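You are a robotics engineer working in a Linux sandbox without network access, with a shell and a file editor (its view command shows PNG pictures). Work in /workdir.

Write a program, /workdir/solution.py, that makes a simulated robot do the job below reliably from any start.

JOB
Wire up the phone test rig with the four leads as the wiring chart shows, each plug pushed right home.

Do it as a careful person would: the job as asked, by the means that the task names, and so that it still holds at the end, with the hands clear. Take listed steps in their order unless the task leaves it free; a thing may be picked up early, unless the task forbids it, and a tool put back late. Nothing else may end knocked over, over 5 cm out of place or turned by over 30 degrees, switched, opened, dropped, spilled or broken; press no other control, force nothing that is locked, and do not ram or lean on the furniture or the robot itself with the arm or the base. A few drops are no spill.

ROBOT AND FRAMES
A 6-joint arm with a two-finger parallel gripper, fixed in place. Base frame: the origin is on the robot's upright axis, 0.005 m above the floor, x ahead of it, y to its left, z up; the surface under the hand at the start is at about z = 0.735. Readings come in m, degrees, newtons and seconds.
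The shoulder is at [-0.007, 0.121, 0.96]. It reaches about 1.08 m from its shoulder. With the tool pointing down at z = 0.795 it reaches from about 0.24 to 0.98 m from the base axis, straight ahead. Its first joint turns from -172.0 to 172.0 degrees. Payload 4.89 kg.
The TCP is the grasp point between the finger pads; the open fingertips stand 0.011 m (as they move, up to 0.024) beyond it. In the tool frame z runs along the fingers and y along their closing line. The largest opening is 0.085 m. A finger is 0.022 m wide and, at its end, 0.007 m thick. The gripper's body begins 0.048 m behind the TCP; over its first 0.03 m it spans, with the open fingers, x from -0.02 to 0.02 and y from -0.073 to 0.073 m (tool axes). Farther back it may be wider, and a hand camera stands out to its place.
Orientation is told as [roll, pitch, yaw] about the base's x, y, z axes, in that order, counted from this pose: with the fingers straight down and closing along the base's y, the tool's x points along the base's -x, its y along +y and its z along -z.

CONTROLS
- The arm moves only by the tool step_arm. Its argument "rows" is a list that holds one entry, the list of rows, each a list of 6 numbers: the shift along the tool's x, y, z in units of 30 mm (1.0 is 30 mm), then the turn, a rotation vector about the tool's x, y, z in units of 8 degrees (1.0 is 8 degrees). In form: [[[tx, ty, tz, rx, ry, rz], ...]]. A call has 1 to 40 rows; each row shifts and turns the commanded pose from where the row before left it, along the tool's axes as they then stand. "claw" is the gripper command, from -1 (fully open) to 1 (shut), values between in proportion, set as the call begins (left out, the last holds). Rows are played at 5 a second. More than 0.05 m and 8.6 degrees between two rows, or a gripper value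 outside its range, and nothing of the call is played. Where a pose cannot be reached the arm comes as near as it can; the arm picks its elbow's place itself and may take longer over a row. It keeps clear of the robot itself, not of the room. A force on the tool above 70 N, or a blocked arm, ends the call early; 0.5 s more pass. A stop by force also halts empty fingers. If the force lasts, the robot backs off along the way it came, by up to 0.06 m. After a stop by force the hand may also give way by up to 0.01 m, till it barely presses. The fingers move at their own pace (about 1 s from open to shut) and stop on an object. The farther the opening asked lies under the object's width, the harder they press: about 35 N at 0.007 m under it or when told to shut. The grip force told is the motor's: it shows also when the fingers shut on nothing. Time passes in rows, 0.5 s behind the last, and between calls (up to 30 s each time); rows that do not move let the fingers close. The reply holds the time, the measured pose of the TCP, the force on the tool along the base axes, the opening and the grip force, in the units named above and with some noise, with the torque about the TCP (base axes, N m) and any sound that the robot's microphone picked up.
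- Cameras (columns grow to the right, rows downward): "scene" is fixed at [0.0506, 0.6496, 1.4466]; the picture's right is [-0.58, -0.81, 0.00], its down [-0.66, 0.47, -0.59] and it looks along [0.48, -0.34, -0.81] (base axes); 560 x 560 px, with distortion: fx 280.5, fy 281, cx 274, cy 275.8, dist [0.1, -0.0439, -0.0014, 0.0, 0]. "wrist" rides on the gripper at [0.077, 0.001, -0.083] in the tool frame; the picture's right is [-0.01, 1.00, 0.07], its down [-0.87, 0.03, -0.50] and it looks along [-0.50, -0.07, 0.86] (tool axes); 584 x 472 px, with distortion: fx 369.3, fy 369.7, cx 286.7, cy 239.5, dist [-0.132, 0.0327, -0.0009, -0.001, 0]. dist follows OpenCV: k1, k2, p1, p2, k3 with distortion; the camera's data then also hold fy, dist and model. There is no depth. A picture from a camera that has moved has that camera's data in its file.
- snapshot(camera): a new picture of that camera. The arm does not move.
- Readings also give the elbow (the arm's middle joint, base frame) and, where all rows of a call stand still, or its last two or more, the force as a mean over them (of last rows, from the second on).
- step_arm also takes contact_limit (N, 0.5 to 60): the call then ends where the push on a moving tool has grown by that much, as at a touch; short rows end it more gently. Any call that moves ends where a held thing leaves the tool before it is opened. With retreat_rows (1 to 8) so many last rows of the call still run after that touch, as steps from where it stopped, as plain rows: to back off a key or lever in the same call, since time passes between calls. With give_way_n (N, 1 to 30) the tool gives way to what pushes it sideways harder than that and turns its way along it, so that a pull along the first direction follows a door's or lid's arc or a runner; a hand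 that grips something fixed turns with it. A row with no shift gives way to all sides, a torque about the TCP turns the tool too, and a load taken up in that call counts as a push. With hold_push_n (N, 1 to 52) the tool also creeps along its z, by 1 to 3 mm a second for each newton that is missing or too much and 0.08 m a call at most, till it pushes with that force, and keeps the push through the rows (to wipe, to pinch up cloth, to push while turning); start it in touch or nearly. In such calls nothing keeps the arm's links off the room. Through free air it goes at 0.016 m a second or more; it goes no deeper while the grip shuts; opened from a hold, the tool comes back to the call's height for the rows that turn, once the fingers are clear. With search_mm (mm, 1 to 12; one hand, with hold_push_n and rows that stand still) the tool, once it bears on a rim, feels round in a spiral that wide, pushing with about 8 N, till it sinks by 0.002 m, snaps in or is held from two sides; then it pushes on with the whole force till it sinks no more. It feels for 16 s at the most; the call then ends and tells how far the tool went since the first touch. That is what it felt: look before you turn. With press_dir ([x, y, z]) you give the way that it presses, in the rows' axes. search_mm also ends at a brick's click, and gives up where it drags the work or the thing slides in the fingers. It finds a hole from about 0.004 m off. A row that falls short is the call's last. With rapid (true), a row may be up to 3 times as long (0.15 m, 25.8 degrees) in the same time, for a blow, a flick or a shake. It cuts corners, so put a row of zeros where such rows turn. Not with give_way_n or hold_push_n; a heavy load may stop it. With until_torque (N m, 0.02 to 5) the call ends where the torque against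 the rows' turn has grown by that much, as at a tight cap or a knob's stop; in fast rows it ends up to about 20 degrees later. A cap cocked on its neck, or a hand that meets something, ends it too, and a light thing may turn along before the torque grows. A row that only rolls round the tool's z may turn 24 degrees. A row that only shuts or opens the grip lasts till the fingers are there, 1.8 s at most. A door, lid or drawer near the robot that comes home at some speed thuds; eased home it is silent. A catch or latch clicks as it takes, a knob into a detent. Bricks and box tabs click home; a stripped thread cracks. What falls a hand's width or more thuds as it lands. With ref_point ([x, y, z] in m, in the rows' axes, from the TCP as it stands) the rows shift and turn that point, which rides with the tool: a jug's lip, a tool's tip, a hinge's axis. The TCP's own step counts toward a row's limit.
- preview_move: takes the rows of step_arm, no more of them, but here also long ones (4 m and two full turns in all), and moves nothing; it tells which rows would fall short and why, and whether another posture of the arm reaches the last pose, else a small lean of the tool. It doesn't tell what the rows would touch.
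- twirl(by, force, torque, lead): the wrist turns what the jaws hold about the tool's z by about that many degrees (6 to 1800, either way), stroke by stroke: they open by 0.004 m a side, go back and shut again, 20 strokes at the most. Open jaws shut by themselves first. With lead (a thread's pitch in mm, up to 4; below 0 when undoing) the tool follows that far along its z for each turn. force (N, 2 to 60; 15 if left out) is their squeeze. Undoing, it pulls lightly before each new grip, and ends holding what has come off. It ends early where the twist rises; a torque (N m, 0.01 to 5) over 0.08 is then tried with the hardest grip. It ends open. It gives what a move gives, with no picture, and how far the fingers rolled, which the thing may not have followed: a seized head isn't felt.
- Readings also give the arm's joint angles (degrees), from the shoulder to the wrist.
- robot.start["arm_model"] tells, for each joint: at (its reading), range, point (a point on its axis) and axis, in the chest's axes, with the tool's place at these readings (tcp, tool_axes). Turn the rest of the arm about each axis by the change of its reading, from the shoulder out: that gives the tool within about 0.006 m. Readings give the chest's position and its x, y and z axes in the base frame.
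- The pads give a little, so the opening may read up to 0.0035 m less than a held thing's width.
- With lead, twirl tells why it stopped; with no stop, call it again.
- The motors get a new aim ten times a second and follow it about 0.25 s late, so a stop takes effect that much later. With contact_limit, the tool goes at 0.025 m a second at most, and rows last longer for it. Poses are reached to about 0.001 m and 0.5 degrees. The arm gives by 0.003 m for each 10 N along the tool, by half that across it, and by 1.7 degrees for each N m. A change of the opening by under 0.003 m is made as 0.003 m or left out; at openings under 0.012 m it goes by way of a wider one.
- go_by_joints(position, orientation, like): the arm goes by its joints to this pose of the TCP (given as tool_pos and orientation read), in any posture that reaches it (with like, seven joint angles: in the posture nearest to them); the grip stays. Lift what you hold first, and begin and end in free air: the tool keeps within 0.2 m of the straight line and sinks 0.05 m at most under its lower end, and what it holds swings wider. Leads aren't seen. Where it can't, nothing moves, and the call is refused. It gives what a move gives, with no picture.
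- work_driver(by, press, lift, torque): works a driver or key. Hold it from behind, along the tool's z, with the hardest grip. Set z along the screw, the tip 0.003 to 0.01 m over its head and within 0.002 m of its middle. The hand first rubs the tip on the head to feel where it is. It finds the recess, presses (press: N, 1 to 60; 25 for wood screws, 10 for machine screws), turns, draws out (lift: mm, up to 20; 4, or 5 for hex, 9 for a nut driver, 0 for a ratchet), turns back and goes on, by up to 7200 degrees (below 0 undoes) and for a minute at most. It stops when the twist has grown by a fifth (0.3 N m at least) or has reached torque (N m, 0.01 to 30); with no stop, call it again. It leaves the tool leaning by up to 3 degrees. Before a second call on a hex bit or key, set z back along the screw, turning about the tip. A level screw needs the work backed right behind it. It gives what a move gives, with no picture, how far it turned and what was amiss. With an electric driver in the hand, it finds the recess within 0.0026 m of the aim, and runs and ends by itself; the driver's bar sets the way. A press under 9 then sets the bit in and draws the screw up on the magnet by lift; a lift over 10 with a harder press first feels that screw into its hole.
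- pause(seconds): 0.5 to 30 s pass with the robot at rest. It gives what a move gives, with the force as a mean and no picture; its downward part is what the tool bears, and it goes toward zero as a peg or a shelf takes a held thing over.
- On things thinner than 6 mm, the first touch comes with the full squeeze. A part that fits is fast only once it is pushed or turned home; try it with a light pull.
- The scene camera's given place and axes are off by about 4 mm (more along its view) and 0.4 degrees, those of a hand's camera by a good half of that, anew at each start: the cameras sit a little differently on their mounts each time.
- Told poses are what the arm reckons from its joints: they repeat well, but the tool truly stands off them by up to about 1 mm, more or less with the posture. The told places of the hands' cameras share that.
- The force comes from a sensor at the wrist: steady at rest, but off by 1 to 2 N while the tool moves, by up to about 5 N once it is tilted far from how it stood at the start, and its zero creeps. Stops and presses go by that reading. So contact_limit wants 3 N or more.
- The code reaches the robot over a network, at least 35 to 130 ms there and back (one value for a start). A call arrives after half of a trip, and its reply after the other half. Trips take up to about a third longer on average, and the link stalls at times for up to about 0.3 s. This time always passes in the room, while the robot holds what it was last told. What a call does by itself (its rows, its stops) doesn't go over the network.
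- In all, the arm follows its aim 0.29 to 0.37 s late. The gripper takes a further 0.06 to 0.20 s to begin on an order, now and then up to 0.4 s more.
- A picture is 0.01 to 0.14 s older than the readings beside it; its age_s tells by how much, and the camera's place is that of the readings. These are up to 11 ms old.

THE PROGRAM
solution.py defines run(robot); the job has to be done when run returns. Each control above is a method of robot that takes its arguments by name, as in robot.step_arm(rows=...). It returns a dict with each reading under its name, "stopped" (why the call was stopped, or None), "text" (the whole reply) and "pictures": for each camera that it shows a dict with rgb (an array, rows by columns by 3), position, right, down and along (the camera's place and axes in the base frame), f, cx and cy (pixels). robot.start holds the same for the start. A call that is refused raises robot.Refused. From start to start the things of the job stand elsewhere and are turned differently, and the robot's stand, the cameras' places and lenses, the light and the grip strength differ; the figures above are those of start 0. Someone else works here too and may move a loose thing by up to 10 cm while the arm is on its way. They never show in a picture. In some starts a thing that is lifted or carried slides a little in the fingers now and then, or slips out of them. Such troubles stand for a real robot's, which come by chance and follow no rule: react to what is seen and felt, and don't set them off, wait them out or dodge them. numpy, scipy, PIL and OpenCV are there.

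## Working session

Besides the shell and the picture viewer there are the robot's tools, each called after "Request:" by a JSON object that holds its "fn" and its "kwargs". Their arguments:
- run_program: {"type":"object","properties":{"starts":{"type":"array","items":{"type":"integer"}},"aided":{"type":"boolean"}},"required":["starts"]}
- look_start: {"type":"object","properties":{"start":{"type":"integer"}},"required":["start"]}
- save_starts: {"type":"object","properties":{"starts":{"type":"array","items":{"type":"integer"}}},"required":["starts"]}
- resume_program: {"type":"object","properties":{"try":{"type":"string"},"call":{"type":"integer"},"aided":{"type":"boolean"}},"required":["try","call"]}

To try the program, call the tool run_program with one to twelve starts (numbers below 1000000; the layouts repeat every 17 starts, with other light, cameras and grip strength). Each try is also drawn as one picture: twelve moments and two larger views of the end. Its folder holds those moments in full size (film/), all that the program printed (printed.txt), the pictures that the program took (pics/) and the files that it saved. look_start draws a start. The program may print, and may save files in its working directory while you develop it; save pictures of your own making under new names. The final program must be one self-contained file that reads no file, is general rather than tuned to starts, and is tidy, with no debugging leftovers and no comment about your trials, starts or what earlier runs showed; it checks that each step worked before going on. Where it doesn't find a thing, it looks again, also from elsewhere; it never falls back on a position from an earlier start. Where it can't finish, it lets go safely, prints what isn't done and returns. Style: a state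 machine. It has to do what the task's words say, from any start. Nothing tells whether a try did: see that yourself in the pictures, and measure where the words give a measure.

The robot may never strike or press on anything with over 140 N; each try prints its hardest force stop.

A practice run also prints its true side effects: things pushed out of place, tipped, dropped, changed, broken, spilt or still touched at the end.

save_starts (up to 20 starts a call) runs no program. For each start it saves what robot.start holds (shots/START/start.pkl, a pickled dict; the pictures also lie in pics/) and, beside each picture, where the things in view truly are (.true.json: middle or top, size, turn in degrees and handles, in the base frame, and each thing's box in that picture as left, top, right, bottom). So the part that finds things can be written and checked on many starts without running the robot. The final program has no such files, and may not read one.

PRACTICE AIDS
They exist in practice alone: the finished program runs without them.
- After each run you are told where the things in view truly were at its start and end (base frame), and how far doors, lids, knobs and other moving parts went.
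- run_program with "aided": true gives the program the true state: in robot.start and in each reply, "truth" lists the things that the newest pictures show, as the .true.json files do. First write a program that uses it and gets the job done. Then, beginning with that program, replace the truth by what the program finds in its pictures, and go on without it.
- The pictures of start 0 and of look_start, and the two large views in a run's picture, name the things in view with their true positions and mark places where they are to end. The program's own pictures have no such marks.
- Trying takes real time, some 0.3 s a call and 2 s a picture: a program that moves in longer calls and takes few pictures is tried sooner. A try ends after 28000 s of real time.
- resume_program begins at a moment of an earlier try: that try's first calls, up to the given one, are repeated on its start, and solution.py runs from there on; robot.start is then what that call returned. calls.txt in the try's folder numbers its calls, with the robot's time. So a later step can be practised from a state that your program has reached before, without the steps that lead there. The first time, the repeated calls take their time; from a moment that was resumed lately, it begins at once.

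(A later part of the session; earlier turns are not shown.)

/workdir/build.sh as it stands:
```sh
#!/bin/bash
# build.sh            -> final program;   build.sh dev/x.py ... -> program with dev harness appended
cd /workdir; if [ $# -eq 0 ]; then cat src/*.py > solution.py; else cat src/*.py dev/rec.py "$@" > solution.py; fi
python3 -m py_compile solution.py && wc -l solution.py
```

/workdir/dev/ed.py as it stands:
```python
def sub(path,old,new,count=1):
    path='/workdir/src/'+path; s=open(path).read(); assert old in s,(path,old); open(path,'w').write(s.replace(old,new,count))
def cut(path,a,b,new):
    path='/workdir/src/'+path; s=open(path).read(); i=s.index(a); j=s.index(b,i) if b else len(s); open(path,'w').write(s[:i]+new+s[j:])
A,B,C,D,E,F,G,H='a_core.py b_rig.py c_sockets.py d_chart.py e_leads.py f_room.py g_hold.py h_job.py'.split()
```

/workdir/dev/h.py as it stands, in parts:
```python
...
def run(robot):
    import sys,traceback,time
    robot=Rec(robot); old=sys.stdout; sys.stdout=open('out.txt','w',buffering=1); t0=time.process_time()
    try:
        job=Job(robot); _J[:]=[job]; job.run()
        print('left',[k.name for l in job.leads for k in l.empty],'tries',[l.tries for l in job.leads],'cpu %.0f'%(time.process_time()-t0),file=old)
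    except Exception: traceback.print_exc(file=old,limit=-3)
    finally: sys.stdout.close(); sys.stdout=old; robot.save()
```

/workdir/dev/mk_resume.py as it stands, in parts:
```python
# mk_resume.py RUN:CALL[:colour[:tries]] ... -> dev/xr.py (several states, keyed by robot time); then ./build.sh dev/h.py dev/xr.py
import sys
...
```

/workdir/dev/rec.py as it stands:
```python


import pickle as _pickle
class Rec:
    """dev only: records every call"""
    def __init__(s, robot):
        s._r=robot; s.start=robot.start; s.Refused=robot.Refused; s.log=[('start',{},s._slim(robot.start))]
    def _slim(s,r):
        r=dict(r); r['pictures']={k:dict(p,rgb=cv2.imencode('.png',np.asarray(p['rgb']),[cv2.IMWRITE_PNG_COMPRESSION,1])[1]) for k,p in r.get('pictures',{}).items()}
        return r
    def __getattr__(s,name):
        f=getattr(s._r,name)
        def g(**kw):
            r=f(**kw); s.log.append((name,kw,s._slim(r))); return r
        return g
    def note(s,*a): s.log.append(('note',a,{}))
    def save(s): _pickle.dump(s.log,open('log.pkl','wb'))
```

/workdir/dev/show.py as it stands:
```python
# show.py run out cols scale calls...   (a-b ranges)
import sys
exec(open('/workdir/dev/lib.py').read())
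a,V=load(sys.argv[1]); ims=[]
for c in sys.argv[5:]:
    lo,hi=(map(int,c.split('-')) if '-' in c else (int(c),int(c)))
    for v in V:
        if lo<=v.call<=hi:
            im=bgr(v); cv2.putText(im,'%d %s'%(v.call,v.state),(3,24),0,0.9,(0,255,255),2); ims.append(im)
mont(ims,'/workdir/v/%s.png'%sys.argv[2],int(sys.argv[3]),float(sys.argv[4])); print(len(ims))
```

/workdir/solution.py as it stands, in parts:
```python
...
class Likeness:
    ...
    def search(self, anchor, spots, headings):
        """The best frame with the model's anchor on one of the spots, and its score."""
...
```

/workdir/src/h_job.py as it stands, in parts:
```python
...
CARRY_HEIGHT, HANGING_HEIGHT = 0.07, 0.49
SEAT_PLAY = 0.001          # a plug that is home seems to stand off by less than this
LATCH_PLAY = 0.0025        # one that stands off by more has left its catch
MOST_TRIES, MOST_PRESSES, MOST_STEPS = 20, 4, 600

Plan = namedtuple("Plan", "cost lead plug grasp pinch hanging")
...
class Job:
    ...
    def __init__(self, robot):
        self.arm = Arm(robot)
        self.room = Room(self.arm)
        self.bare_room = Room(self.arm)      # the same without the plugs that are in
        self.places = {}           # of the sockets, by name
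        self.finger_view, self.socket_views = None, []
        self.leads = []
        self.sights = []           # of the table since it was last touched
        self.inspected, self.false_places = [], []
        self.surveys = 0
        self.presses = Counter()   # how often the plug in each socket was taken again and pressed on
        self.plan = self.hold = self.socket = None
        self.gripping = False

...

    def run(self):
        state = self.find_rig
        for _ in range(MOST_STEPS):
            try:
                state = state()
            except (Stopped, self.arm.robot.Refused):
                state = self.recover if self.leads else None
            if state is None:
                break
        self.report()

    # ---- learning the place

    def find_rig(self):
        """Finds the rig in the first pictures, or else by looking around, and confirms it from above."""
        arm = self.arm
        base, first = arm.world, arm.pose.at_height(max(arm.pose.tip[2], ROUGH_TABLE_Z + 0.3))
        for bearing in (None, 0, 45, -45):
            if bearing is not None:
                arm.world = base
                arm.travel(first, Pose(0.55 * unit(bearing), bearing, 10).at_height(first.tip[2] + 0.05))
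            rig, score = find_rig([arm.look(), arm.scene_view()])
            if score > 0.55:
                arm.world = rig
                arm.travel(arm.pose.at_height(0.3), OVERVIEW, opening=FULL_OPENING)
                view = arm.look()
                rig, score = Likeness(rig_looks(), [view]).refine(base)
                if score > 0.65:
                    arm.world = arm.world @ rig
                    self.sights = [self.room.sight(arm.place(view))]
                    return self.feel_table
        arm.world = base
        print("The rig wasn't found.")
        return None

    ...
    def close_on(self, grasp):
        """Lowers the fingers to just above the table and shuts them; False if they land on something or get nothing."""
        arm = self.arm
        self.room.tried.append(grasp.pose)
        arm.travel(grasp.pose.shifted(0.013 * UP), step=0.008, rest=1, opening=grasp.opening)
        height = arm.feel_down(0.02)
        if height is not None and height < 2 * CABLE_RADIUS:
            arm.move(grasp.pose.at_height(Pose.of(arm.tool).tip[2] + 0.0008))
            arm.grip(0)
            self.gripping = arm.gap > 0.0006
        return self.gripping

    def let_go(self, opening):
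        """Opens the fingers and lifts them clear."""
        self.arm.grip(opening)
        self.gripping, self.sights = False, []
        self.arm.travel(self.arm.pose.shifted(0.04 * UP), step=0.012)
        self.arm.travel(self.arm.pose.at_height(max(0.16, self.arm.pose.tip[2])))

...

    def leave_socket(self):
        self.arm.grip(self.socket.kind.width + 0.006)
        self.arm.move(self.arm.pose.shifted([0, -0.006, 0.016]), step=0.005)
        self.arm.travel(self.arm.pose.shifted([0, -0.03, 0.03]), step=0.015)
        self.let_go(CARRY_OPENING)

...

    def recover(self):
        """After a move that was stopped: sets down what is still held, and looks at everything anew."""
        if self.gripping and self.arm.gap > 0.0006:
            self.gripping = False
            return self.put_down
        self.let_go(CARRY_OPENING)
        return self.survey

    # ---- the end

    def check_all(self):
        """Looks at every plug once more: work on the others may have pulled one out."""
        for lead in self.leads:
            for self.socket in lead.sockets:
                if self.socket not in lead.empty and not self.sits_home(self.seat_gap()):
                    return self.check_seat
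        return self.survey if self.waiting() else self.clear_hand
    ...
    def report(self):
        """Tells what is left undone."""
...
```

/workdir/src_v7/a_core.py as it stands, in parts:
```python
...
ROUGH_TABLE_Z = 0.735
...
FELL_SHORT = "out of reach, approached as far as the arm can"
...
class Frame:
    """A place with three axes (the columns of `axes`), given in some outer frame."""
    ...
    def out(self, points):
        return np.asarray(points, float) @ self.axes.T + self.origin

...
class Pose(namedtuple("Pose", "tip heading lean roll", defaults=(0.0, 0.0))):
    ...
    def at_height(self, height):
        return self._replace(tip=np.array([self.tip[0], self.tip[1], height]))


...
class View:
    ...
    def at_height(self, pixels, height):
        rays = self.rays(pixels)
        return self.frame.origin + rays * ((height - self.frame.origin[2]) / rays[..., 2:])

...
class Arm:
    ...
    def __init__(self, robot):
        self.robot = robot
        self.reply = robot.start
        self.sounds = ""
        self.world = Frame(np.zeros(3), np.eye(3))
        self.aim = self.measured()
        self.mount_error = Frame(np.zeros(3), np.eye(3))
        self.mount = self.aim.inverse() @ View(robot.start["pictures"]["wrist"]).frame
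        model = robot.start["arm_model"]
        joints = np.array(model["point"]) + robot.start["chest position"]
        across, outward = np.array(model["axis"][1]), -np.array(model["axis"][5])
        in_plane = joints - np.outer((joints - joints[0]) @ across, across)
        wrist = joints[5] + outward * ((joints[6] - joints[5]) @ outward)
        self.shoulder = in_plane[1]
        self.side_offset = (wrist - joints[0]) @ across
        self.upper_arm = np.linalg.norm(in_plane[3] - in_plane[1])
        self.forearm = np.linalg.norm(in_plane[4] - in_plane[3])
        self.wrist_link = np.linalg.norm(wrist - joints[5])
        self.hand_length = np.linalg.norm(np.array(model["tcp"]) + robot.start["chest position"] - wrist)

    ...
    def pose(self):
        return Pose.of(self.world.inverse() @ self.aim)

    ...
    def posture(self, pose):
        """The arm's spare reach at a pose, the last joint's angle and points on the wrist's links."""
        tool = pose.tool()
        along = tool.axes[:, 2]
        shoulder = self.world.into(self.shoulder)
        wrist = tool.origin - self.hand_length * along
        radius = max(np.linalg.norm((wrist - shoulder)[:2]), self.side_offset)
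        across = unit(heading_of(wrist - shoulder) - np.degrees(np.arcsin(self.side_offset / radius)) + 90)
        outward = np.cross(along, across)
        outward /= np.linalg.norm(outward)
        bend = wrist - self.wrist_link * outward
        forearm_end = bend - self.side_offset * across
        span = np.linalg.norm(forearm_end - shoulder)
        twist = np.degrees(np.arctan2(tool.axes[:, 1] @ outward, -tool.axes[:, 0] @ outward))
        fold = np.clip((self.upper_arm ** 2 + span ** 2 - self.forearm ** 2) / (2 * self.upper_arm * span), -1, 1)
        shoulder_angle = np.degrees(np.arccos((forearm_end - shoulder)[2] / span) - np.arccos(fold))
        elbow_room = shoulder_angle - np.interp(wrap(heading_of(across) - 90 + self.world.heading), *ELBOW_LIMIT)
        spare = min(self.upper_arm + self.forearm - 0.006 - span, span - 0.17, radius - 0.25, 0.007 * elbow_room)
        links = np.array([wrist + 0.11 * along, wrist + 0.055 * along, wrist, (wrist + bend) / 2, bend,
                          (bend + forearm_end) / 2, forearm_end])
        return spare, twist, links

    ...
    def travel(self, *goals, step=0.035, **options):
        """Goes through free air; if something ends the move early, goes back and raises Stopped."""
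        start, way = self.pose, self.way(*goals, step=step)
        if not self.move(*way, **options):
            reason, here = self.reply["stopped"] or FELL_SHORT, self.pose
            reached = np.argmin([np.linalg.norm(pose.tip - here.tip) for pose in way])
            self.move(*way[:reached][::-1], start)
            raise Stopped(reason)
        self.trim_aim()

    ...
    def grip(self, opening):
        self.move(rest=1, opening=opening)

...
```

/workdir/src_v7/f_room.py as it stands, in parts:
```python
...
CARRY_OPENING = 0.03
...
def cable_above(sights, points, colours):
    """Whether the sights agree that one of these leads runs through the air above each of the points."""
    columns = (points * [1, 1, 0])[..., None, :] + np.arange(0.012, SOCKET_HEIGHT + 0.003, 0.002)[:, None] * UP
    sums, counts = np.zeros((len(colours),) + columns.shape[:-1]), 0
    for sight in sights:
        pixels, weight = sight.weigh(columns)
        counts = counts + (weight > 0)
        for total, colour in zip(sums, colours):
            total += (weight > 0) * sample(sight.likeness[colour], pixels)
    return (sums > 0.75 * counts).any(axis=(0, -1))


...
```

View /workdir/v/a.png

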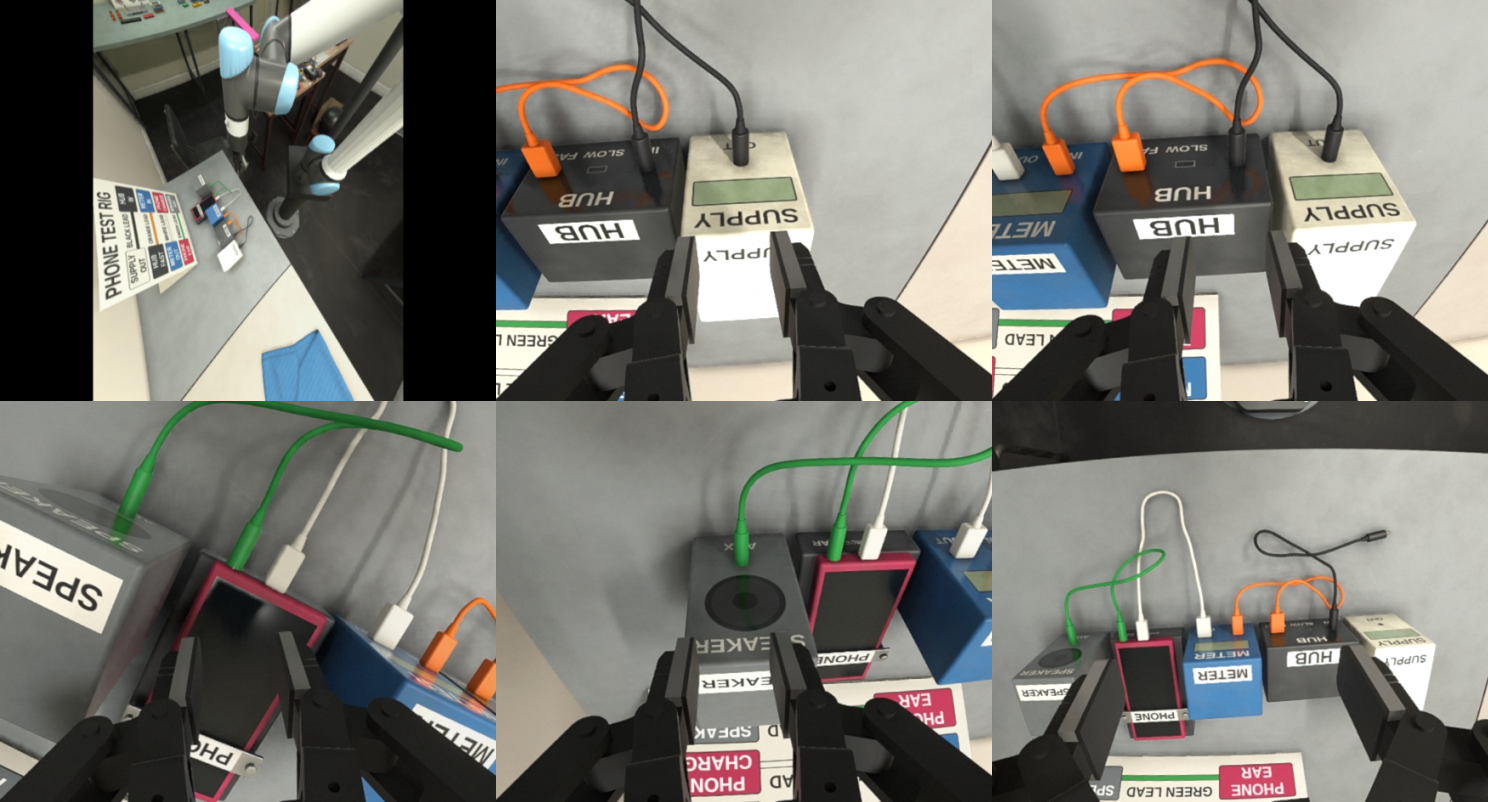

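```bash
cd /workdir && python3 - <<'E'
exec(open('dev/ed.py').read())
cut(H,"    def run(self):\n","    # ---- learning the place",'''    def run(self):
        state, steps = self.find_rig, 0
        while state and (self.gripping or steps < MOST_STEPS and self.mishaps < MOST_MISHAPS):
            steps += 1
            try:
                state = state()
            except Exception as mishap:      # a stopped or refused move, or a picture that made no sense
                print(f"The step {state.__name__} ended early: {mishap}")
                state = self.after_mishap(state)
        self.report()

    def after_mishap(self, state):
        """The state after one that ended early: what is held is set down, and the table is looked at anew."""
        self.mishaps += 1
        if not self.leads:
            return state if self.mishaps < 4 else None
        holding = self.gripping and self.arm.gap > EMPTY_GAP
        return self.put_down if holding and state != self.put_down else self.recover

''')
sub(H,"MOST_TRIES, MOST_PRESSES, MOST_STEPS = 20, 4, 600\n","MOST_TRIES, MOST_PRESSES, MOST_MISHAPS, MOST_STEPS = 20, 4, 30, 600\n")
sub(H,"SEAT_PLAY = 0.001 ","EMPTY_GAP = 0.0006         # fingers that hold a cable stay farther apart than this\nSEAT_PLAY = 0.001 ")
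sub(H,"self.surveys = 0\n","self.surveys = self.mishaps = 0\n")
sub(H,"self.gripping = arm.gap > 0.0006","self.gripping = arm.gap > EMPTY_GAP")
cut(H,"    def recover(self):","    # ---- the end",'''    def recover(self):
        self.let_go(CARRY_OPENING)
        return self.survey

''')
sub(H,'''        self.arm.grip(opening)
        self.gripping, self.sights = False, []
''','''        self.gripping, self.sights = False, []
        self.arm.grip(opening)
''')
sub(H,'''    def leave_socket(self):
''','''    def leave_socket(self):
        self.gripping = False
''')
sub(H,'''        base, first = arm.world, arm.pose.at_height(max(arm.pose.tip[2], ROUGH_TABLE_Z + 0.3))
''','''        arm.world = base = Frame(np.zeros(3), np.eye(3))
        first = arm.pose.at_height(max(arm.pose.tip[2], ROUGH_TABLE_Z + 0.3))
''')
sub(A,'''        self.sounds = ""
''','''        self.sounds = ""
        self.caution = 0.0         # more room towards the robot's own body, after moves that fell short
''')
sub(A,'''        spare = min(self.upper_arm + self.forearm - 0.006 - span, span - 0.17, radius - 0.25, 0.007 * elbow_room)
''','''        inner_room = min(span - 0.17, radius - 0.25, 0.007 * elbow_room) - self.caution
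        spare = min(self.upper_arm + self.forearm - 0.006 - span, inner_room)
''')
sub(A,'''            reached = np.argmin(''','''            self.caution = min(self.caution + 0.02 * (reason == FELL_SHORT), 0.06)
            reached = np.argmin(''')
s=open('dev/h.py').read()
s=s.replace("""            raise
        after""","""            raise
        except Exception:
            import traceback,sys
            if cls is Job: print('   STOPPED CRASH',traceback.format_exc(limit=-3))
            raise
        after""")
s=s.replace("'cpu %.0f'%(time.process_time()-t0)","'mishaps',job.mishaps")
open('dev/h.py','w').write(s)
E
cat src/b_rig.py src/c_sockets.py; grep -n "Stopped" src/*.py
```

```text
# ---------------------------------------------------------------- the rig

SOCKET_HEIGHT = 0.040
RIG_BOXES = [((-0.040, 0, 0), (0.040, 0.110, 0.108)),      # supply
             ((0.049, 0, 0), (0.167, 0.080, 0.084)),       # hub
             ((0.175, 0, 0), (0.264, 0.080, 0.108)),       # meter
             ((0.272, 0, 0), (0.371, 0.165, 0.052)),       # phone on its stand
             ((0.381, 0, 0), (0.456, 0.080, 0.130))]       # speaker
RIG_FEET = [(((u0 + u1) / 2 - 0.014, v1, 0), ((u0 + u1) / 2 + 0.014, v1 + 0.026, 0.004))
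            for (u0, _, _), (u1, v1, _) in RIG_BOXES]
RIG_MIDDLE = np.array([0.21, 0.04, 0.05])
PHONE_SCREEN = np.array([0.322, 0.048, 0.047])

BEIGE, CHARCOAL, BLUE, GREY = (215, 210, 190), (58, 58, 62), (45, 110, 190), (105, 105, 108)
CRIMSON, BLACK, PAPER, DISPLAY = (185, 45, 75), (25, 25, 28), (215, 215, 215), (130, 150, 115)
TABLE_GREY = (175, 175, 178)


def patch(colour, low, high, counts, normal, shade=1.0):
    """Sample points of a flat patch: place, normal and colour in each row."""
    lines = [a + (b - a) * (np.arange(n) + 0.5) / n for a, b, n in zip(low, high, counts)]
    places = np.stack(np.meshgrid(*lines), -1).reshape(-1, 3)
    return np.c_[places, np.tile([*normal, *(shade * np.array(colour))], (len(places), 1))]


def rig_looks():
    def top(colour, u0, u1, v0, v1, height, columns, rows):
        return patch(colour, (u0, v0, height), (u1, v1, height), (columns, rows, 1), UP)

    def front(colour, u0, u1, w0, w1, columns, rows):
        return patch(colour, (u0, 0, w0), (u1, 0, w1), (columns, 1, rows), (0, -1, 0), 0.72)

    return np.vstack([
        top(BEIGE, -0.04, 0.04, 0.03, 0.11, 0.108, 6, 6), top(BEIGE, -0.04, 0.04, 0, 0.01, 0.108, 6, 1),
        top(CHARCOAL, 0.049, 0.167, 0.03, 0.08, 0.084, 9, 4), top(PAPER, 0.078, 0.138, 0.008, 0.028, 0.084, 4, 2),
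        top(BLUE, 0.175, 0.264, 0.03, 0.08, 0.108, 8, 5), top(PAPER, 0.187, 0.253, 0.008, 0.028, 0.108, 4, 2),
        top(BLACK, 0.29, 0.353, 0.008, 0.10, 0.047, 4, 5), top(CRIMSON, 0.354, 0.36, 0, 0.10, 0.047, 1, 6),
        top(GREY, 0.381, 0.456, 0.03, 0.08, 0.130, 5, 3), top(PAPER, 0.386, 0.451, 0.008, 0.028, 0.130, 4, 1),
        front(BEIGE, -0.04, 0.04, 0, 0.055, 6, 4), front(DISPLAY, -0.033, 0.033, 0.06, 0.082, 4, 1),
        front(CHARCOAL, 0.049, 0.167, 0.022, 0.06, 9, 2), front(CHARCOAL, 0.049, 0.167, 0, 0.01, 9, 1),
        front(BLUE, 0.175, 0.264, 0, 0.056, 7, 4), front(DISPLAY, 0.187, 0.253, 0.06, 0.082, 5, 2),
        front(CHARCOAL, 0.272, 0.371, 0, 0.03, 7, 2), front(CRIMSON, 0.283, 0.315, 0.033, 0.047, 4, 1),
        front(CRIMSON, 0.33, 0.345, 0.033, 0.047, 2, 1), front(GREY, 0.381, 0.456, 0, 0.05, 5, 3),
        top(TABLE_GREY, -0.04, 0.456, -0.02, -0.005, 0, 26, 1)])


class Likeness:
    """Scores how well a coloured model, set down somewhere, matches the pictures."""

    WEIGHTS = np.array([1.0, 1.6, 1.3])

    def __init__(self, looks, views):
        self.places, self.normals = looks[:, :3], looks[:, 3:6]
        self.wanted = tones(looks[:, 6:]) * self.WEIGHTS
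        self.views = views
        self.images = [tones(blur(view.rgb, 1.0)) * self.WEIGHTS.astype(np.float32) for view in views]

    def scores(self, origins, heading, size=1.0):
        """One correlation for each picture and origin, lowered where little is in sight."""
        axes = turn(heading)
        points = np.asarray(origins)[:, None] + size * self.places @ axes.T
        result = []
        for view, image in zip(self.views, self.images):
            pixels = view.project(points)
            sight = view.frame.origin - points
            facing = (sight * (self.normals @ axes.T)).sum(-1) / np.linalg.norm(sight, axis=-1)
            facing = np.clip(4 * facing, 0, 1)
            weight = (facing * sample(view.clear, pixels))[..., None] + 1e-6
            seen, wanted = (values - (values * weight).sum(1, keepdims=True) / weight.sum(1, keepdims=True)
                            for values in (sample(image, pixels), self.wanted))
            spread = np.sqrt((weight * seen ** 2).sum((1, 2)) * (weight * wanted ** 2).sum((1, 2))) + 1e-6
            share = weight.sum((1, 2)) / (facing.sum(1) + 1)
            result.append((weight * seen * wanted).sum((1, 2)) / spread * np.sqrt(share))
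        return np.array(result)

    def search(self, anchor, spots, headings):
        """The best frame with the model's anchor on one of the spots, and its score."""
        found = []
        for heading in headings:
            origins = spots - turn(heading) @ anchor
            scores = self.scores(origins, heading).max(0)
            found.append((scores.max(), [*origins[scores.argmax()], heading]))
        found.sort(key=lambda entry: -entry[0])
        return max((self.refine(Frame(guess[:3], turn(guess[3]))) for _, guess in found[:3]),
                   key=lambda entry: entry[1])

    def refine(self, frame):
        def cost(x):
            scores = np.maximum(self.scores([x[:3]], x[3]), 0)
            return -(scores ** 4).sum() + 10 * (x[2] - frame.origin[2]) ** 2

        start = np.r_[frame.origin, frame.heading]
        simplex = np.vstack([start, start + np.diag([0.012, 0.012, 0.008, 4.0])])
        x = optimize.minimize(cost, start, method="Nelder-Mead",
                              options={"initial_simplex": simplex, "maxfev": 160}).x
        return Frame(x[:3], turn(x[3])), float(self.scores([x[:3]], x[3]).max())


def blue_spots(views, height, spacing=0.016):
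    """Places at the given height that look blue in some picture."""
    spots = []
    for view in views:
        colours = tones(blur(view.rgb, 1.0))
        blue = (colours[..., 2] - np.median(colours[..., 2]) < -0.45) & (view.clear > 0)
        rows, columns = np.nonzero(blue)
        if len(rows):
            pixels = np.c_[columns, rows]
            spots.append(view.at_height(pixels, height)[view.rays(pixels)[:, 2] < -0.1])
    if not spots:
        return np.zeros((0, 3))
    cells = np.unique(np.rint(np.vstack(spots)[:, :2] / spacing), axis=0)
    return np.c_[cells * spacing, np.full(len(cells), height)]


def find_rig(views):
    """The rig's frame in the base frame, found from its colours, and the match's score."""
    meter_top = np.array([0.22, 0.055, 0.108])
    spots = blue_spots(views, ROUGH_TABLE_Z + meter_top[2])
    reach = np.linalg.norm(spots[:, :2], axis=1)
    spots = spots[(reach > 0.35) & (reach < 1.1)]
    if not len(spots):
        return None, 0.0
    return Likeness(rig_looks(), views).search(meter_top, spots, range(-180, 180, 6))


# ---------------------------------------------------------------- plugs and sockets

Kind = namedtuple("Kind", "name round width thickness pin_length pin_width pin_thickness")
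BARREL = Kind("barrel", True, 0.012, 0.012, 0.010, 0.0055, 0.0055)
WIDE = Kind("wide", False, 0.018, 0.011, 0.009, 0.012, 0.0045)
SLIM = Kind("slim", False, 0.014, 0.009, 0.0065, 0.0083, 0.0026)
JACK = Kind("jack", True, 0.010, 0.010, 0.014, 0.0035, 0.0035)
BODY_HALF = 0.013          # a plug's frame lies in the middle of its body, x towards the pin
SLEEVE_LENGTH = 0.010

Socket = namedtuple("Socket", "name u kind face_brightness")
SOCKETS = {socket.name: socket for socket in (
    Socket("SUPPLY OUT", 0.0, BARREL, 1.0), Socket("HUB IN", 0.069, BARREL, 0.1),
    Socket("HUB SLOW", 0.107, WIDE, 0.1), Socket("HUB FAST", 0.145, WIDE, 0.1),
    Socket("METER IN", 0.197, SLIM, 0.55), Socket("METER OUT", 0.241, WIDE, 0.55),
    Socket("PHONE CHARGE", 0.322, SLIM, 0.55), Socket("PHONE EAR", 0.349, JACK, 0.55),
    Socket("SPEAKER AUX", 0.418, JACK, 0.55))}


def peak_of(scores):
    """The row and column of a score map's top, between the cells, and its height."""
    row, column = np.unravel_index(np.argmax(scores[1:-1, 1:-1]), np.subtract(scores.shape, 2))
    near = scores[row:row + 3, column:column + 3]
    shifts = [np.clip((a - c) / min(2 * (a - 2 * b + c), -1e-9), -1, 1) for a, b, c in (near[:, 1], near[1])]
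    return row + 1 + shifts[0], column + 1 + shifts[1], near[1, 1]


def spot_socket(view, socket, expected, search):
    """The pixel of a socket's middle (a dark hole in a bright rim), or None."""
    cell = 0.00025
    half = np.array([socket.kind.pin_width, socket.kind.pin_thickness]) / 2 + 0.0007

    def grid(extent):
        counts = np.ceil(extent / cell).astype(int)
        return np.stack(np.meshgrid(*(np.arange(-n, n + 1) * cell for n in counts)), -1)

    flat = grid(half + 0.0022)
    beyond = np.linalg.norm(flat, axis=-1) - half[0] if socket.kind.round else (np.abs(flat) - half).max(-1)
    template = blur(np.interp(beyond, [-cell / 2, cell / 2, 0.0007, 0.0009], [0, 1, 1, socket.face_brightness]), 1.8)
    offsets = grid(half + 0.0022 + search)
    pixels = view.project(expected + offsets @ np.array([[1.0, 0, 0], [0, 0, 1.0]]))
    scores = cv2.matchTemplate(sample(view.rgb.mean(-1), pixels), template, cv2.TM_CCOEFF_NORMED)
    row, column, score = peak_of(scores)
    shift = (np.array([column, row]) - (np.array(scores.shape[::-1]) - 1) / 2) * cell
    place = expected + [shift[0], 0, shift[1]]
    in_sight = sample(view.clear, view.project(place + box_corners((-half[0], 0, -half[1]), (half[0], 0, half[1]))))
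    return view.project(place) if score > 0.62 and in_sight.min() > 0.9 else None


def finger_line(view):
    """A point midway between the half-open fingers (in the tool frame), and the camera's ray to it."""
    middle = np.array([-FINGER_HALF_WIDTH, 0, 0.012])
    steps = np.arange(-0.006, 0.006, 0.0001)
    along = np.linspace(-0.004, 0.004, 9)[:, None, None] * UP
    edges = []
    for side in (-1, 1):
        across = side * (view.opening / 2 + steps)
        light = sample(view.rgb.mean(-1), view.project(view.tool.out(middle + along + np.outer(across, [0, 1, 0]))))
        edges.append(across[ndimage.gaussian_filter1d(light.mean(0), 4, order=1, mode="nearest").argmin()])
    ray = view.frame.into(view.tool.out(middle + [0, np.mean(edges), 0]))
    return middle, ray / ray[2]


def small_move(numbers):
    return Frame(numbers[:3], Rotation.from_rotvec(numbers[3:6], degrees=True).as_matrix())


def fit_sockets(views, finger_view):
    """Fits the rig's frame, the camera's mounting error and each socket's place to the views.

    Returns those three and how many sockets were seen twice, or None if they don't agree.
    """
    names = list(SOCKETS)
    nominal = np.array([[SOCKETS[name].u, 0, SOCKET_HEIGHT] for name in names])
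    sights = [(view, index, spot_socket(view, SOCKETS[name], nominal[index], 0.011))
              for view in views for index, name in enumerate(names)
              if abs(view.frame.origin[0] - nominal[index, 0]) < 0.16]
    sights = [(view, index, view.rays(pixel) @ view.frame.axes) for view, index, pixel in sights if pixel is not None]
    if len({index for _, index, _ in sights}) < 5:
        return None
    spread = np.r_[0.02, 0.02, 0.0002, 0.1, 0.1, 5.0, [0.002] * 3, [0.25] * 3, [0.002, 0.0005, 0.0005] * len(names)]

    def unpack(x):
        x = x * spread
        return small_move(x[:6]), small_move(x[6:12]), nominal + x[12:].reshape(-1, 3)

    def misses(x):
        rig, mount_error, places = unpack(x)
        local = np.array([(view.frame @ mount_error).into(rig.out(places[index])) for view, index, _ in sights])
        return local[:, :2] - np.array([ray[:2] for _, _, ray in sights]) * local[:, 2:]

    def residuals(x):
        local = (finger_view.frame @ unpack(x)[1]).into(finger_view.tool.out(middle))
        return np.r_[misses(x).ravel() / 0.00015, (local[0] - middle_ray[0] * local[2]) / 0.00005, x]

    middle, middle_ray = finger_line(finger_view)
    x = optimize.least_squares(residuals, np.zeros(len(spread)), loss="soft_l1", f_scale=3.0, max_nfev=25).x
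    good = np.linalg.norm(misses(x), axis=1) < 0.001
    if good.mean() < 0.75:
        return None
    counts = np.bincount([index for (_, index, _), ok in zip(sights, good) if ok], minlength=len(names))
    rig, mount_error, places = unpack(x)
    return rig, mount_error, dict(zip(names, places)), int((counts >= 2).sum())


src/a_core.py:216:class Stopped(Exception):
src/a_core.py:332:        """Goes through free air; if something ends the move early, goes back and raises Stopped."""
src/a_core.py:339:            raise Stopped(reason)
```

```bash
cd /workdir && ./build.sh && awk 'length>120{print FILENAME":"FNR": "length}' solution.py; python3 -m pyflakes solution.py 2>&1 | head; cat > dev/lint.py <<'E'
import ast,re,collections
s=open('/workdir/solution.py').read(); t=ast.parse(s)
use=collections.Counter()
for n in ast.walk(t):
    if isinstance(n,ast.Name) and isinstance(n.ctx,ast.Load): use[n.id]+=1
    if isinstance(n,ast.Attribute) and isinstance(n.ctx,ast.Load): use[n.attr]+=1
    if isinstance(n,ast.keyword): use['kw:%s'%n.arg]+=1
for n in ast.walk(t):
    if isinstance(n,(ast.FunctionDef,ast.ClassDef)) and not use[n.name] and not n.name.startswith('__'): print('unused def',n.name)
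    if isinstance(n,ast.Attribute) and isinstance(n.ctx,ast.Store) and not use[n.attr]: print('unused attr',n.attr)
    if isinstance(n,ast.alias) and not use[n.asname or n.name]: print('unused import',n.name)
    if isinstance(n,ast.FunctionDef):
        L={m.id for m in ast.walk(n) if isinstance(m,ast.Name) and isinstance(m.ctx,ast.Load)}
        for m in ast.walk(n):
            nm=m.id if isinstance(m,ast.Name) and isinstance(m.ctx,ast.Store) else m.arg if isinstance(m,ast.arg) else None
            if nm and nm not in L and nm not in('_','self'): print('unused local',n.name,nm)
for n in t.body:
    if isinstance(n,ast.Assign):
        for m in ast.walk(n.targets[0]):
            if isinstance(m,ast.Name) and not use[m.id]: print('unused const',m.id)
for i,l in enumerate(s.split('\n'),1):
    if re.search(r'(#|""").*\b(start|trial|run|truth|earlier|layout|debug)s?\b',l): print(i,l)
E
python3 dev/lint.py
```

```text
2070 solution.py
python3.13: No module named pyflakes
unused local cable_above total
unused local cable_above total
1230     """Whether the sights agree that one of these leads runs through the air above each of the points."""
1281         doubling = max(breadth - min(np.percentile(breadths, 20), 6) - 1, 0)      # where two strands run together
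```

```bash
cd /workdir && python3 - <<'E'
exec(open('dev/ed.py').read())
sub(F,"""        for total, colour in zip(sums, colours):
            total += (weight""","""        for index, colour in enumerate(colours):
            sums[index] += (weight""")
E
sed -n '60,66p' runs/028_start357/calls.txt | cut -c1-250; sed -n '/^222 /,/^291 /p' runs/028_start357/out.txt | cut -c1-260; ./build.sh dev/h.py; rm -rf src_v8; cp -r src src_v8; python3 dev/show.py 028_start357 a 4 0.6 222-275
```

```text
60 148.7 s step_arm
61 153.2 s step_arm
62 153.3 s snapshot
63 157.5 s step_arm
64 158.8 s step_arm
65 159.9 s step_arm
66 160.8 s step_arm
222 t442 CHOOSE
   plan 1.6 green jack (0.483 -0.161 0.006) h108 p-4 r-0 s0.84 lean 14 open 21 gcost 0.0   
222 t442 TAKE_PLUG
   felt 0.1 [-0.2  0.2  2. ]
   gap 0.0101 grip 41.3 carry [-3.   0.  -1.8]
229 t454 CARRY
   held [-3.2  0.  -1.9] lean 19.0 ag 0.73 
232 t462 INSERT
   push jack False off [0.  1.3] d 6.8 | -3.5:-1 -3.5:-1 -3.5:-1 -0.7:-1 0.7:-1 2.4:-0 2.6:2 4.8:4 5.1:6 5.6:9 6.1:12 6.4:14 6.8:19 6.8:4
   caught True [array([ 6.1,  1.1, -2.9]), array([-3.5, -2.7, -0.3]), array([ 0.2, -3.5, -0.7])]
   push jack False off [0.1 1.8] d 20.5 | 6.0:3 6.0:3 6.0:3 5.9:9 6.3:15 6.5:18 6.8:22 6.8:25 6.8:31 6.9:34 7.4:36 8.9:38 10.2:38 11.4:38 13.2:37 15.4:35 17.7:33 20.5:30 20.5:34 20.5:40 20.5:44 20.6:45 20.5:2
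281 t535 CHECK_SEAT
   seat SPEAKER AUX None
285 t538 SURVEY
    green jack (0.425 -0.038 0.005) h17 p-0 r0 s0.90
287 t541 CHOOSE
   plan 13.6 green jack (0.425 -0.038 0.005) h17 p-0 r0 s0.90 lean 0 open 14 gcost 1.6  PINCH 0.053 0 
287 t541 INSPECT
291 t551 CHOOSE
2153 solution.py
3
```

View /workdir/v/a.png

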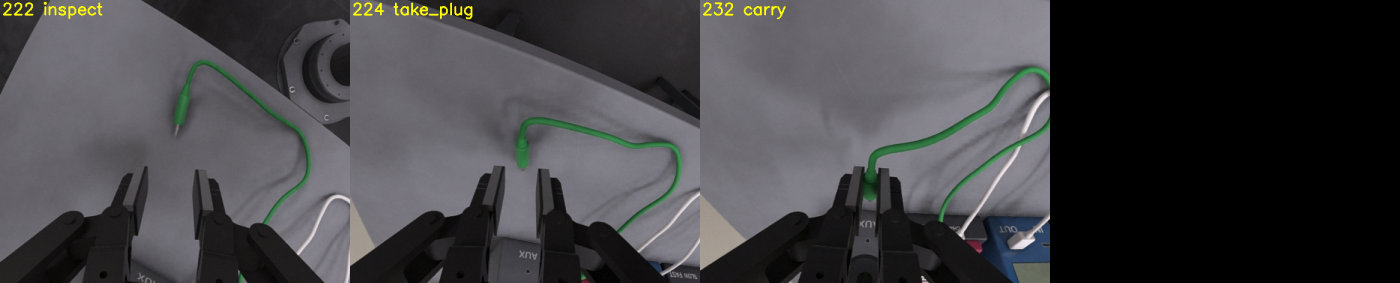

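```bash
cd /workdir && cat dev/t_held.py | head -40; python3 - <<'E'
import re,glob,collections
import numpy as np
D=collections.defaultdict(list)
for f in sorted(glob.glob('/workdir/runs/02[3-8]*/out.txt')):
    L=open(f).read().split('\n'); kind=None
    for i,l in enumerate(L):
        m=re.match(r'   plan [\d.]+ (\w+) (\w+) .* p(-?\d+) r.* lean (-?\d+)',l)
        if m: kind=m[1][:2]+m[2][:2]; l0=int(m[4])-int(m[3])
        if 'UNPLUG' in l: l0=17
        m=re.match(r'   held \[(.*?)\] lean ([-\d.]+) ag ([\d.]+) ?(?:err\[(.*)\])?',l)
        if m:
            p=[x for x in L[i:i+4] if x.startswith('   push')]
            e=[float(x) for x in m[4].split()] if m[4] else None
            D[kind].append((float(m[2])-l0,e and e[4],p and p[0].split()[2][0],p and re.search(r'off \[ ?(\S+) +(\S+) ?\]',p[0])[2],f[15:-8].replace('_start','/')))
for k in('grja',):
    for d in sorted(D[k],key=lambda d:d[0]):
        if abs(d[0])>2.5 or d[2]!='T': print('%.1f'%d[0],*d[1:],end=' | ')
print()
for k,d in D.items():
    E=np.array([(x[0],x[1]) for x in d if x[1] is not None]); print(k,len(d),'first push failed',sum(x[2]=='F' for x in d),'pitch err',E[:,1].mean().round(1),E[:,1].std().round(1),'slope',np.polyfit(*E.T,1).round(2))
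E
```

```text
import sys
exec(open('/workdir/dev/lib.py').read())
import re
ims=[]
for run in sys.argv[2:]:
    a,V=load(run); txt=open('/workdir/runs/%s/out.txt'%run).read()
    for v in of(V,'carry'):
        T=[t for t in v.truth if 'plug' in t['name']]
        if not T: continue
        t=min(T,key=lambda t:np.linalg.norm(a.world.into(t['centre'])-Pose.of(v.tool).tip))
        col,kn=t['name'].split()[:2]; k=KN[kn]
        if not re.search(sys.argv[1],t['name']): continue
        f=Frame(a.world.into(t['centre']),turn(90,t['tilt']-90)); f=f@Frame([-(k.pin_length-.01)/2,0,0],np.eye(3))
        h=Hold.__new__(Hold); h.arm=a; h.colour=col; h.kind=k; h.hand=Hold.squared(f,v.tool); a.look=lambda:v
        t0=h.hand; ag=h.look()
        s='%s %.1f %.1f %.1f a%.2f'%(run[4:],*((h.hand.tip-t0.tip)*1000)[[0,2]],h.hand.lean-t0.lean,ag); print(col,kn,s)
        ims.append(pcrop(v,Plug(col,k,h.frame(v.tool),0),50,4,s))
mont(ims[:8],'/workdir/v/a.png',4,1)
-7.2 None T -3. 24/204 | -6.0 0.1 F -0.3 23/24 | -5.3 None F -0.9 27/348 | -5.2 None F -2. 28/366 | -5.1 4.0 F 0.8 23/25 | -4.8 None T -0.7 24/201 | -3.8 None F -3. 27/345 | -3.2 4.2 F 0.6 23/25 | -3.2 None F -1.2 28/362 | -3.1 None F -0. 27/353 | -2.7 None T -0.8 24/208 | -2.6 None F 0.3 27/341 | -2.6 None T -0.5 28/371 | -2.5 None F 0.6 28/357 | -2.3 1.9 F 0.2 23/25 | -2.3 None F 1. 24/25 | -2.1 0.6 F 0. 23/33 | -2.1 None F 0. 24/25 | -2.1 None F 0. 28/366 | -1.9 2.1 F 0.3 23/22 | -1.9 None F 0.3 24/202 | -1.9 None F 0.1 27/351 | -1.9 None F -0.1 28/372 | -1.9 None F 0.3 28/372 | -1.8 None F 0.9 27/341 | -1.7 None F 0.6 24/202 | -1.7 None F 0.3 28/361 | -1.6 1.8 F -0.4 23/33 | -1.5 0.6 F 0. 23/28 | -1.5 None F -0. 28/369 | -1.4 9.2 F 0.7 23/22 | -1.4 None F 0.2 24/29 | -1.3 8.9 F 1. 23/22 | -1.3 None F 0.1 24/205 | -1.3 None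 F -0.8 27/340 | -1.2 None F 0.4 24/29 | -1.1 0.9 F -0.2 23/28 | -1.0 None F 0.2 24/203 | -1.0 None F -0. 27/344 | -1.0 None F 0.6 27/345 | -0.9 0.5 F 0.3 23/27 | -0.9 0.9 F 0.3 23/32 | -0.9 None F 0.1 27/348 | -0.9 None F 0.5 28/369 | -0.8 0.3 F 0.2 23/29 | -0.8 5.7 F 1. 23/29 | -0.8 0.5 F 0.1 23/32 | -0.8 None F 0.2 24/200 | -0.8 None F 0.5 27/343 | -0.8 None F 0. 27/344 | -0.8 None F 0.1 27/353 | -0.8 None F 0.1 28/361 | -0.7 1.3 F 0.2 23/24 | -0.7 None F 0.4 24/203 | -0.6 None F -0.4 28/359 | -0.5 None F -0.5 28/359 | -0.4 None F -0. 27/343 | -0.2 7.8 F -1.5 23/22 | -0.2 0.4 F 0.1 23/27 | -0.2 None F -0.2 27/346 | 0.0 None F -0.1 24/206 | 0.0 None F -0. 27/345 | 0.1 None F -0.4 27/346 | 0.2 None F 0.2 27/342 | 0.3 None F -0.6 24/205 | 0.4 None F 0.6 27/340 | 0.6 7.3 F 2.6 23/22 | 0.7 4.6 F 0.4 23/29 | 1.0 None F 1.3 28/357 | 1.2 None F -0.1 24/206 | 1.4 None F -0.2 27/351 | 3.7 None F -0.4 28/357 | 
orsl 53 first push failed 23 pitch err -0.7 0.5 slope [-0.3  -0.57]
orwi 57 first push failed 34 pitch err -1.0 0.7 slope [ 0.13 -0.9 ]
whwi 67 first push failed 39 pitch err 3.0 3.1 slope [-0.78  0.1 ]
whsl 54 first push failed 22 pitch err 1.3 2.1 slope [-1.02 -0.25]
blba 96 first push failed 51 pitch err 1.4 0.7 slope [-0.19  1.1 ]
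grja 104 first push failed 68 pitch err 2.5 2.7 slope [0.26 2.87]Traceback (most recent call last):
  File "<stdin>", line 20, in <module>
IndexError: too many indices for array: array is 1-dimensional, but 2 were indexed
```

```bash
cd /workdir && python3 dev/t_held.py green 023_start22 023_start29 023_start25 023_start24 023_start33; grep -A3 "^   held" runs/023_start22/out.txt | grep -B1 -A2 "push jack" | cut -c1-250 | head -24
```

```text
green jack start22 0.2 -0.1 -1.4 a0.91
green jack start22 -0.2 -0.1 -0.9 a0.73
green jack start29 -0.8 -0.4 -1.4 a0.98
green jack start29 0.0 0.0 0.0 a0.30
green jack start25 -0.1 -0.1 -1.2 a0.97
green jack start25 0.5 0.2 -1.1 a0.86
green jack start24 -0.2 -0.2 -0.3 a0.94
green jack start24 0.5 0.3 -1.1 a0.95
green jack start33 -0.2 -0.1 -1.4 a0.95
green jack start33 0.4 0.1 -0.6 a0.91
528 t1018 INSERT
   push jack False off [-0.1  0.3] d 11.2 | -3.5:-0 0.1:-1 1.0:-1 2.2:-1 3.9:0 4.9:2 5.9:4 7.9:3 8.5:4 9.0:7 9.8:10 10.2:12 10.0:15 11.0:16 11.1:21 11.2:-4
   caught True [array([ 7.4,  5.5, -4. ]), array([-3.5,  3.3, -2.1]), array([ 0.9,  4.2, -3.4])]
--
--
579 t1100 INSERT
   push jack False off [-0.1  0.7] d -0.0 | -3.3:-1 -0.1:0 -0.1:3 0.0:8 -0.0:12 -0.0:15 0.0:20 -0.0:0
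   caught False [array([0.7, 1.1, 0.6]), array([-0.3,  2. ,  0.7]), array([-0.1,  0.1,  1.3])]
   held [-3.   0.  -1.3] lean 12.7 ag 0.79 err[ -1.   -0.6  -0.  170.1   8.9]
   push jack False off [-0.1  1. ] d 0.2 | -3.3:-1 -0.2:-1 -0.1:3 0.0:7 0.0:10 0.0:13 -0.0:18 0.2:-2
   caught False [array([-0.5,  0.8,  0.6]), array([-0.3,  1.3,  0.6]), array([0. , 0.9, 0.7])]
   held [-3.1  0.  -1.4] lean 13.8 ag 0.71 err[ -0.7  -0.4  -0.2 170.    7.8]
   push jack False off [ 0.1 -1.5] d 0.2 | -2.8:-0 0.2:0 0.1:4 0.2:10 0.2:13 0.2:16 0.3:22 0.2:-1
   caught False [array([ 0.4,  0.5, -0.2]), array([0.5, 1.4, 0.8]), array([ 1.2, -0.5, -0.1])]
   held [-2.9  0.  -1.7] lean 14.6 ag 0.69 err[ -1.2   0.1  -0.3 171.1   7.3]
   push jack False off [0.2 2.6] d 5.2 | -3.5:-1 -0.3:-1 1.0:-1 2.5:1 3.5:4 3.7:5 4.4:8 5.2:10 5.3:16 5.2:-1
   caught True [array([ 5.7,  3. , -3.1]), array([-3.9, -1.5,  0.6]), array([-0.2,  0.3,  0. ])]
   push jack False off [-0.   1.9] d 5.7 | 5.3:-0 5.2:9 5.2:13 5.3:19 5.2:22 5.3:26 5.2:32 5.3:35 5.2:39 5.2:46 5.7:-2
```

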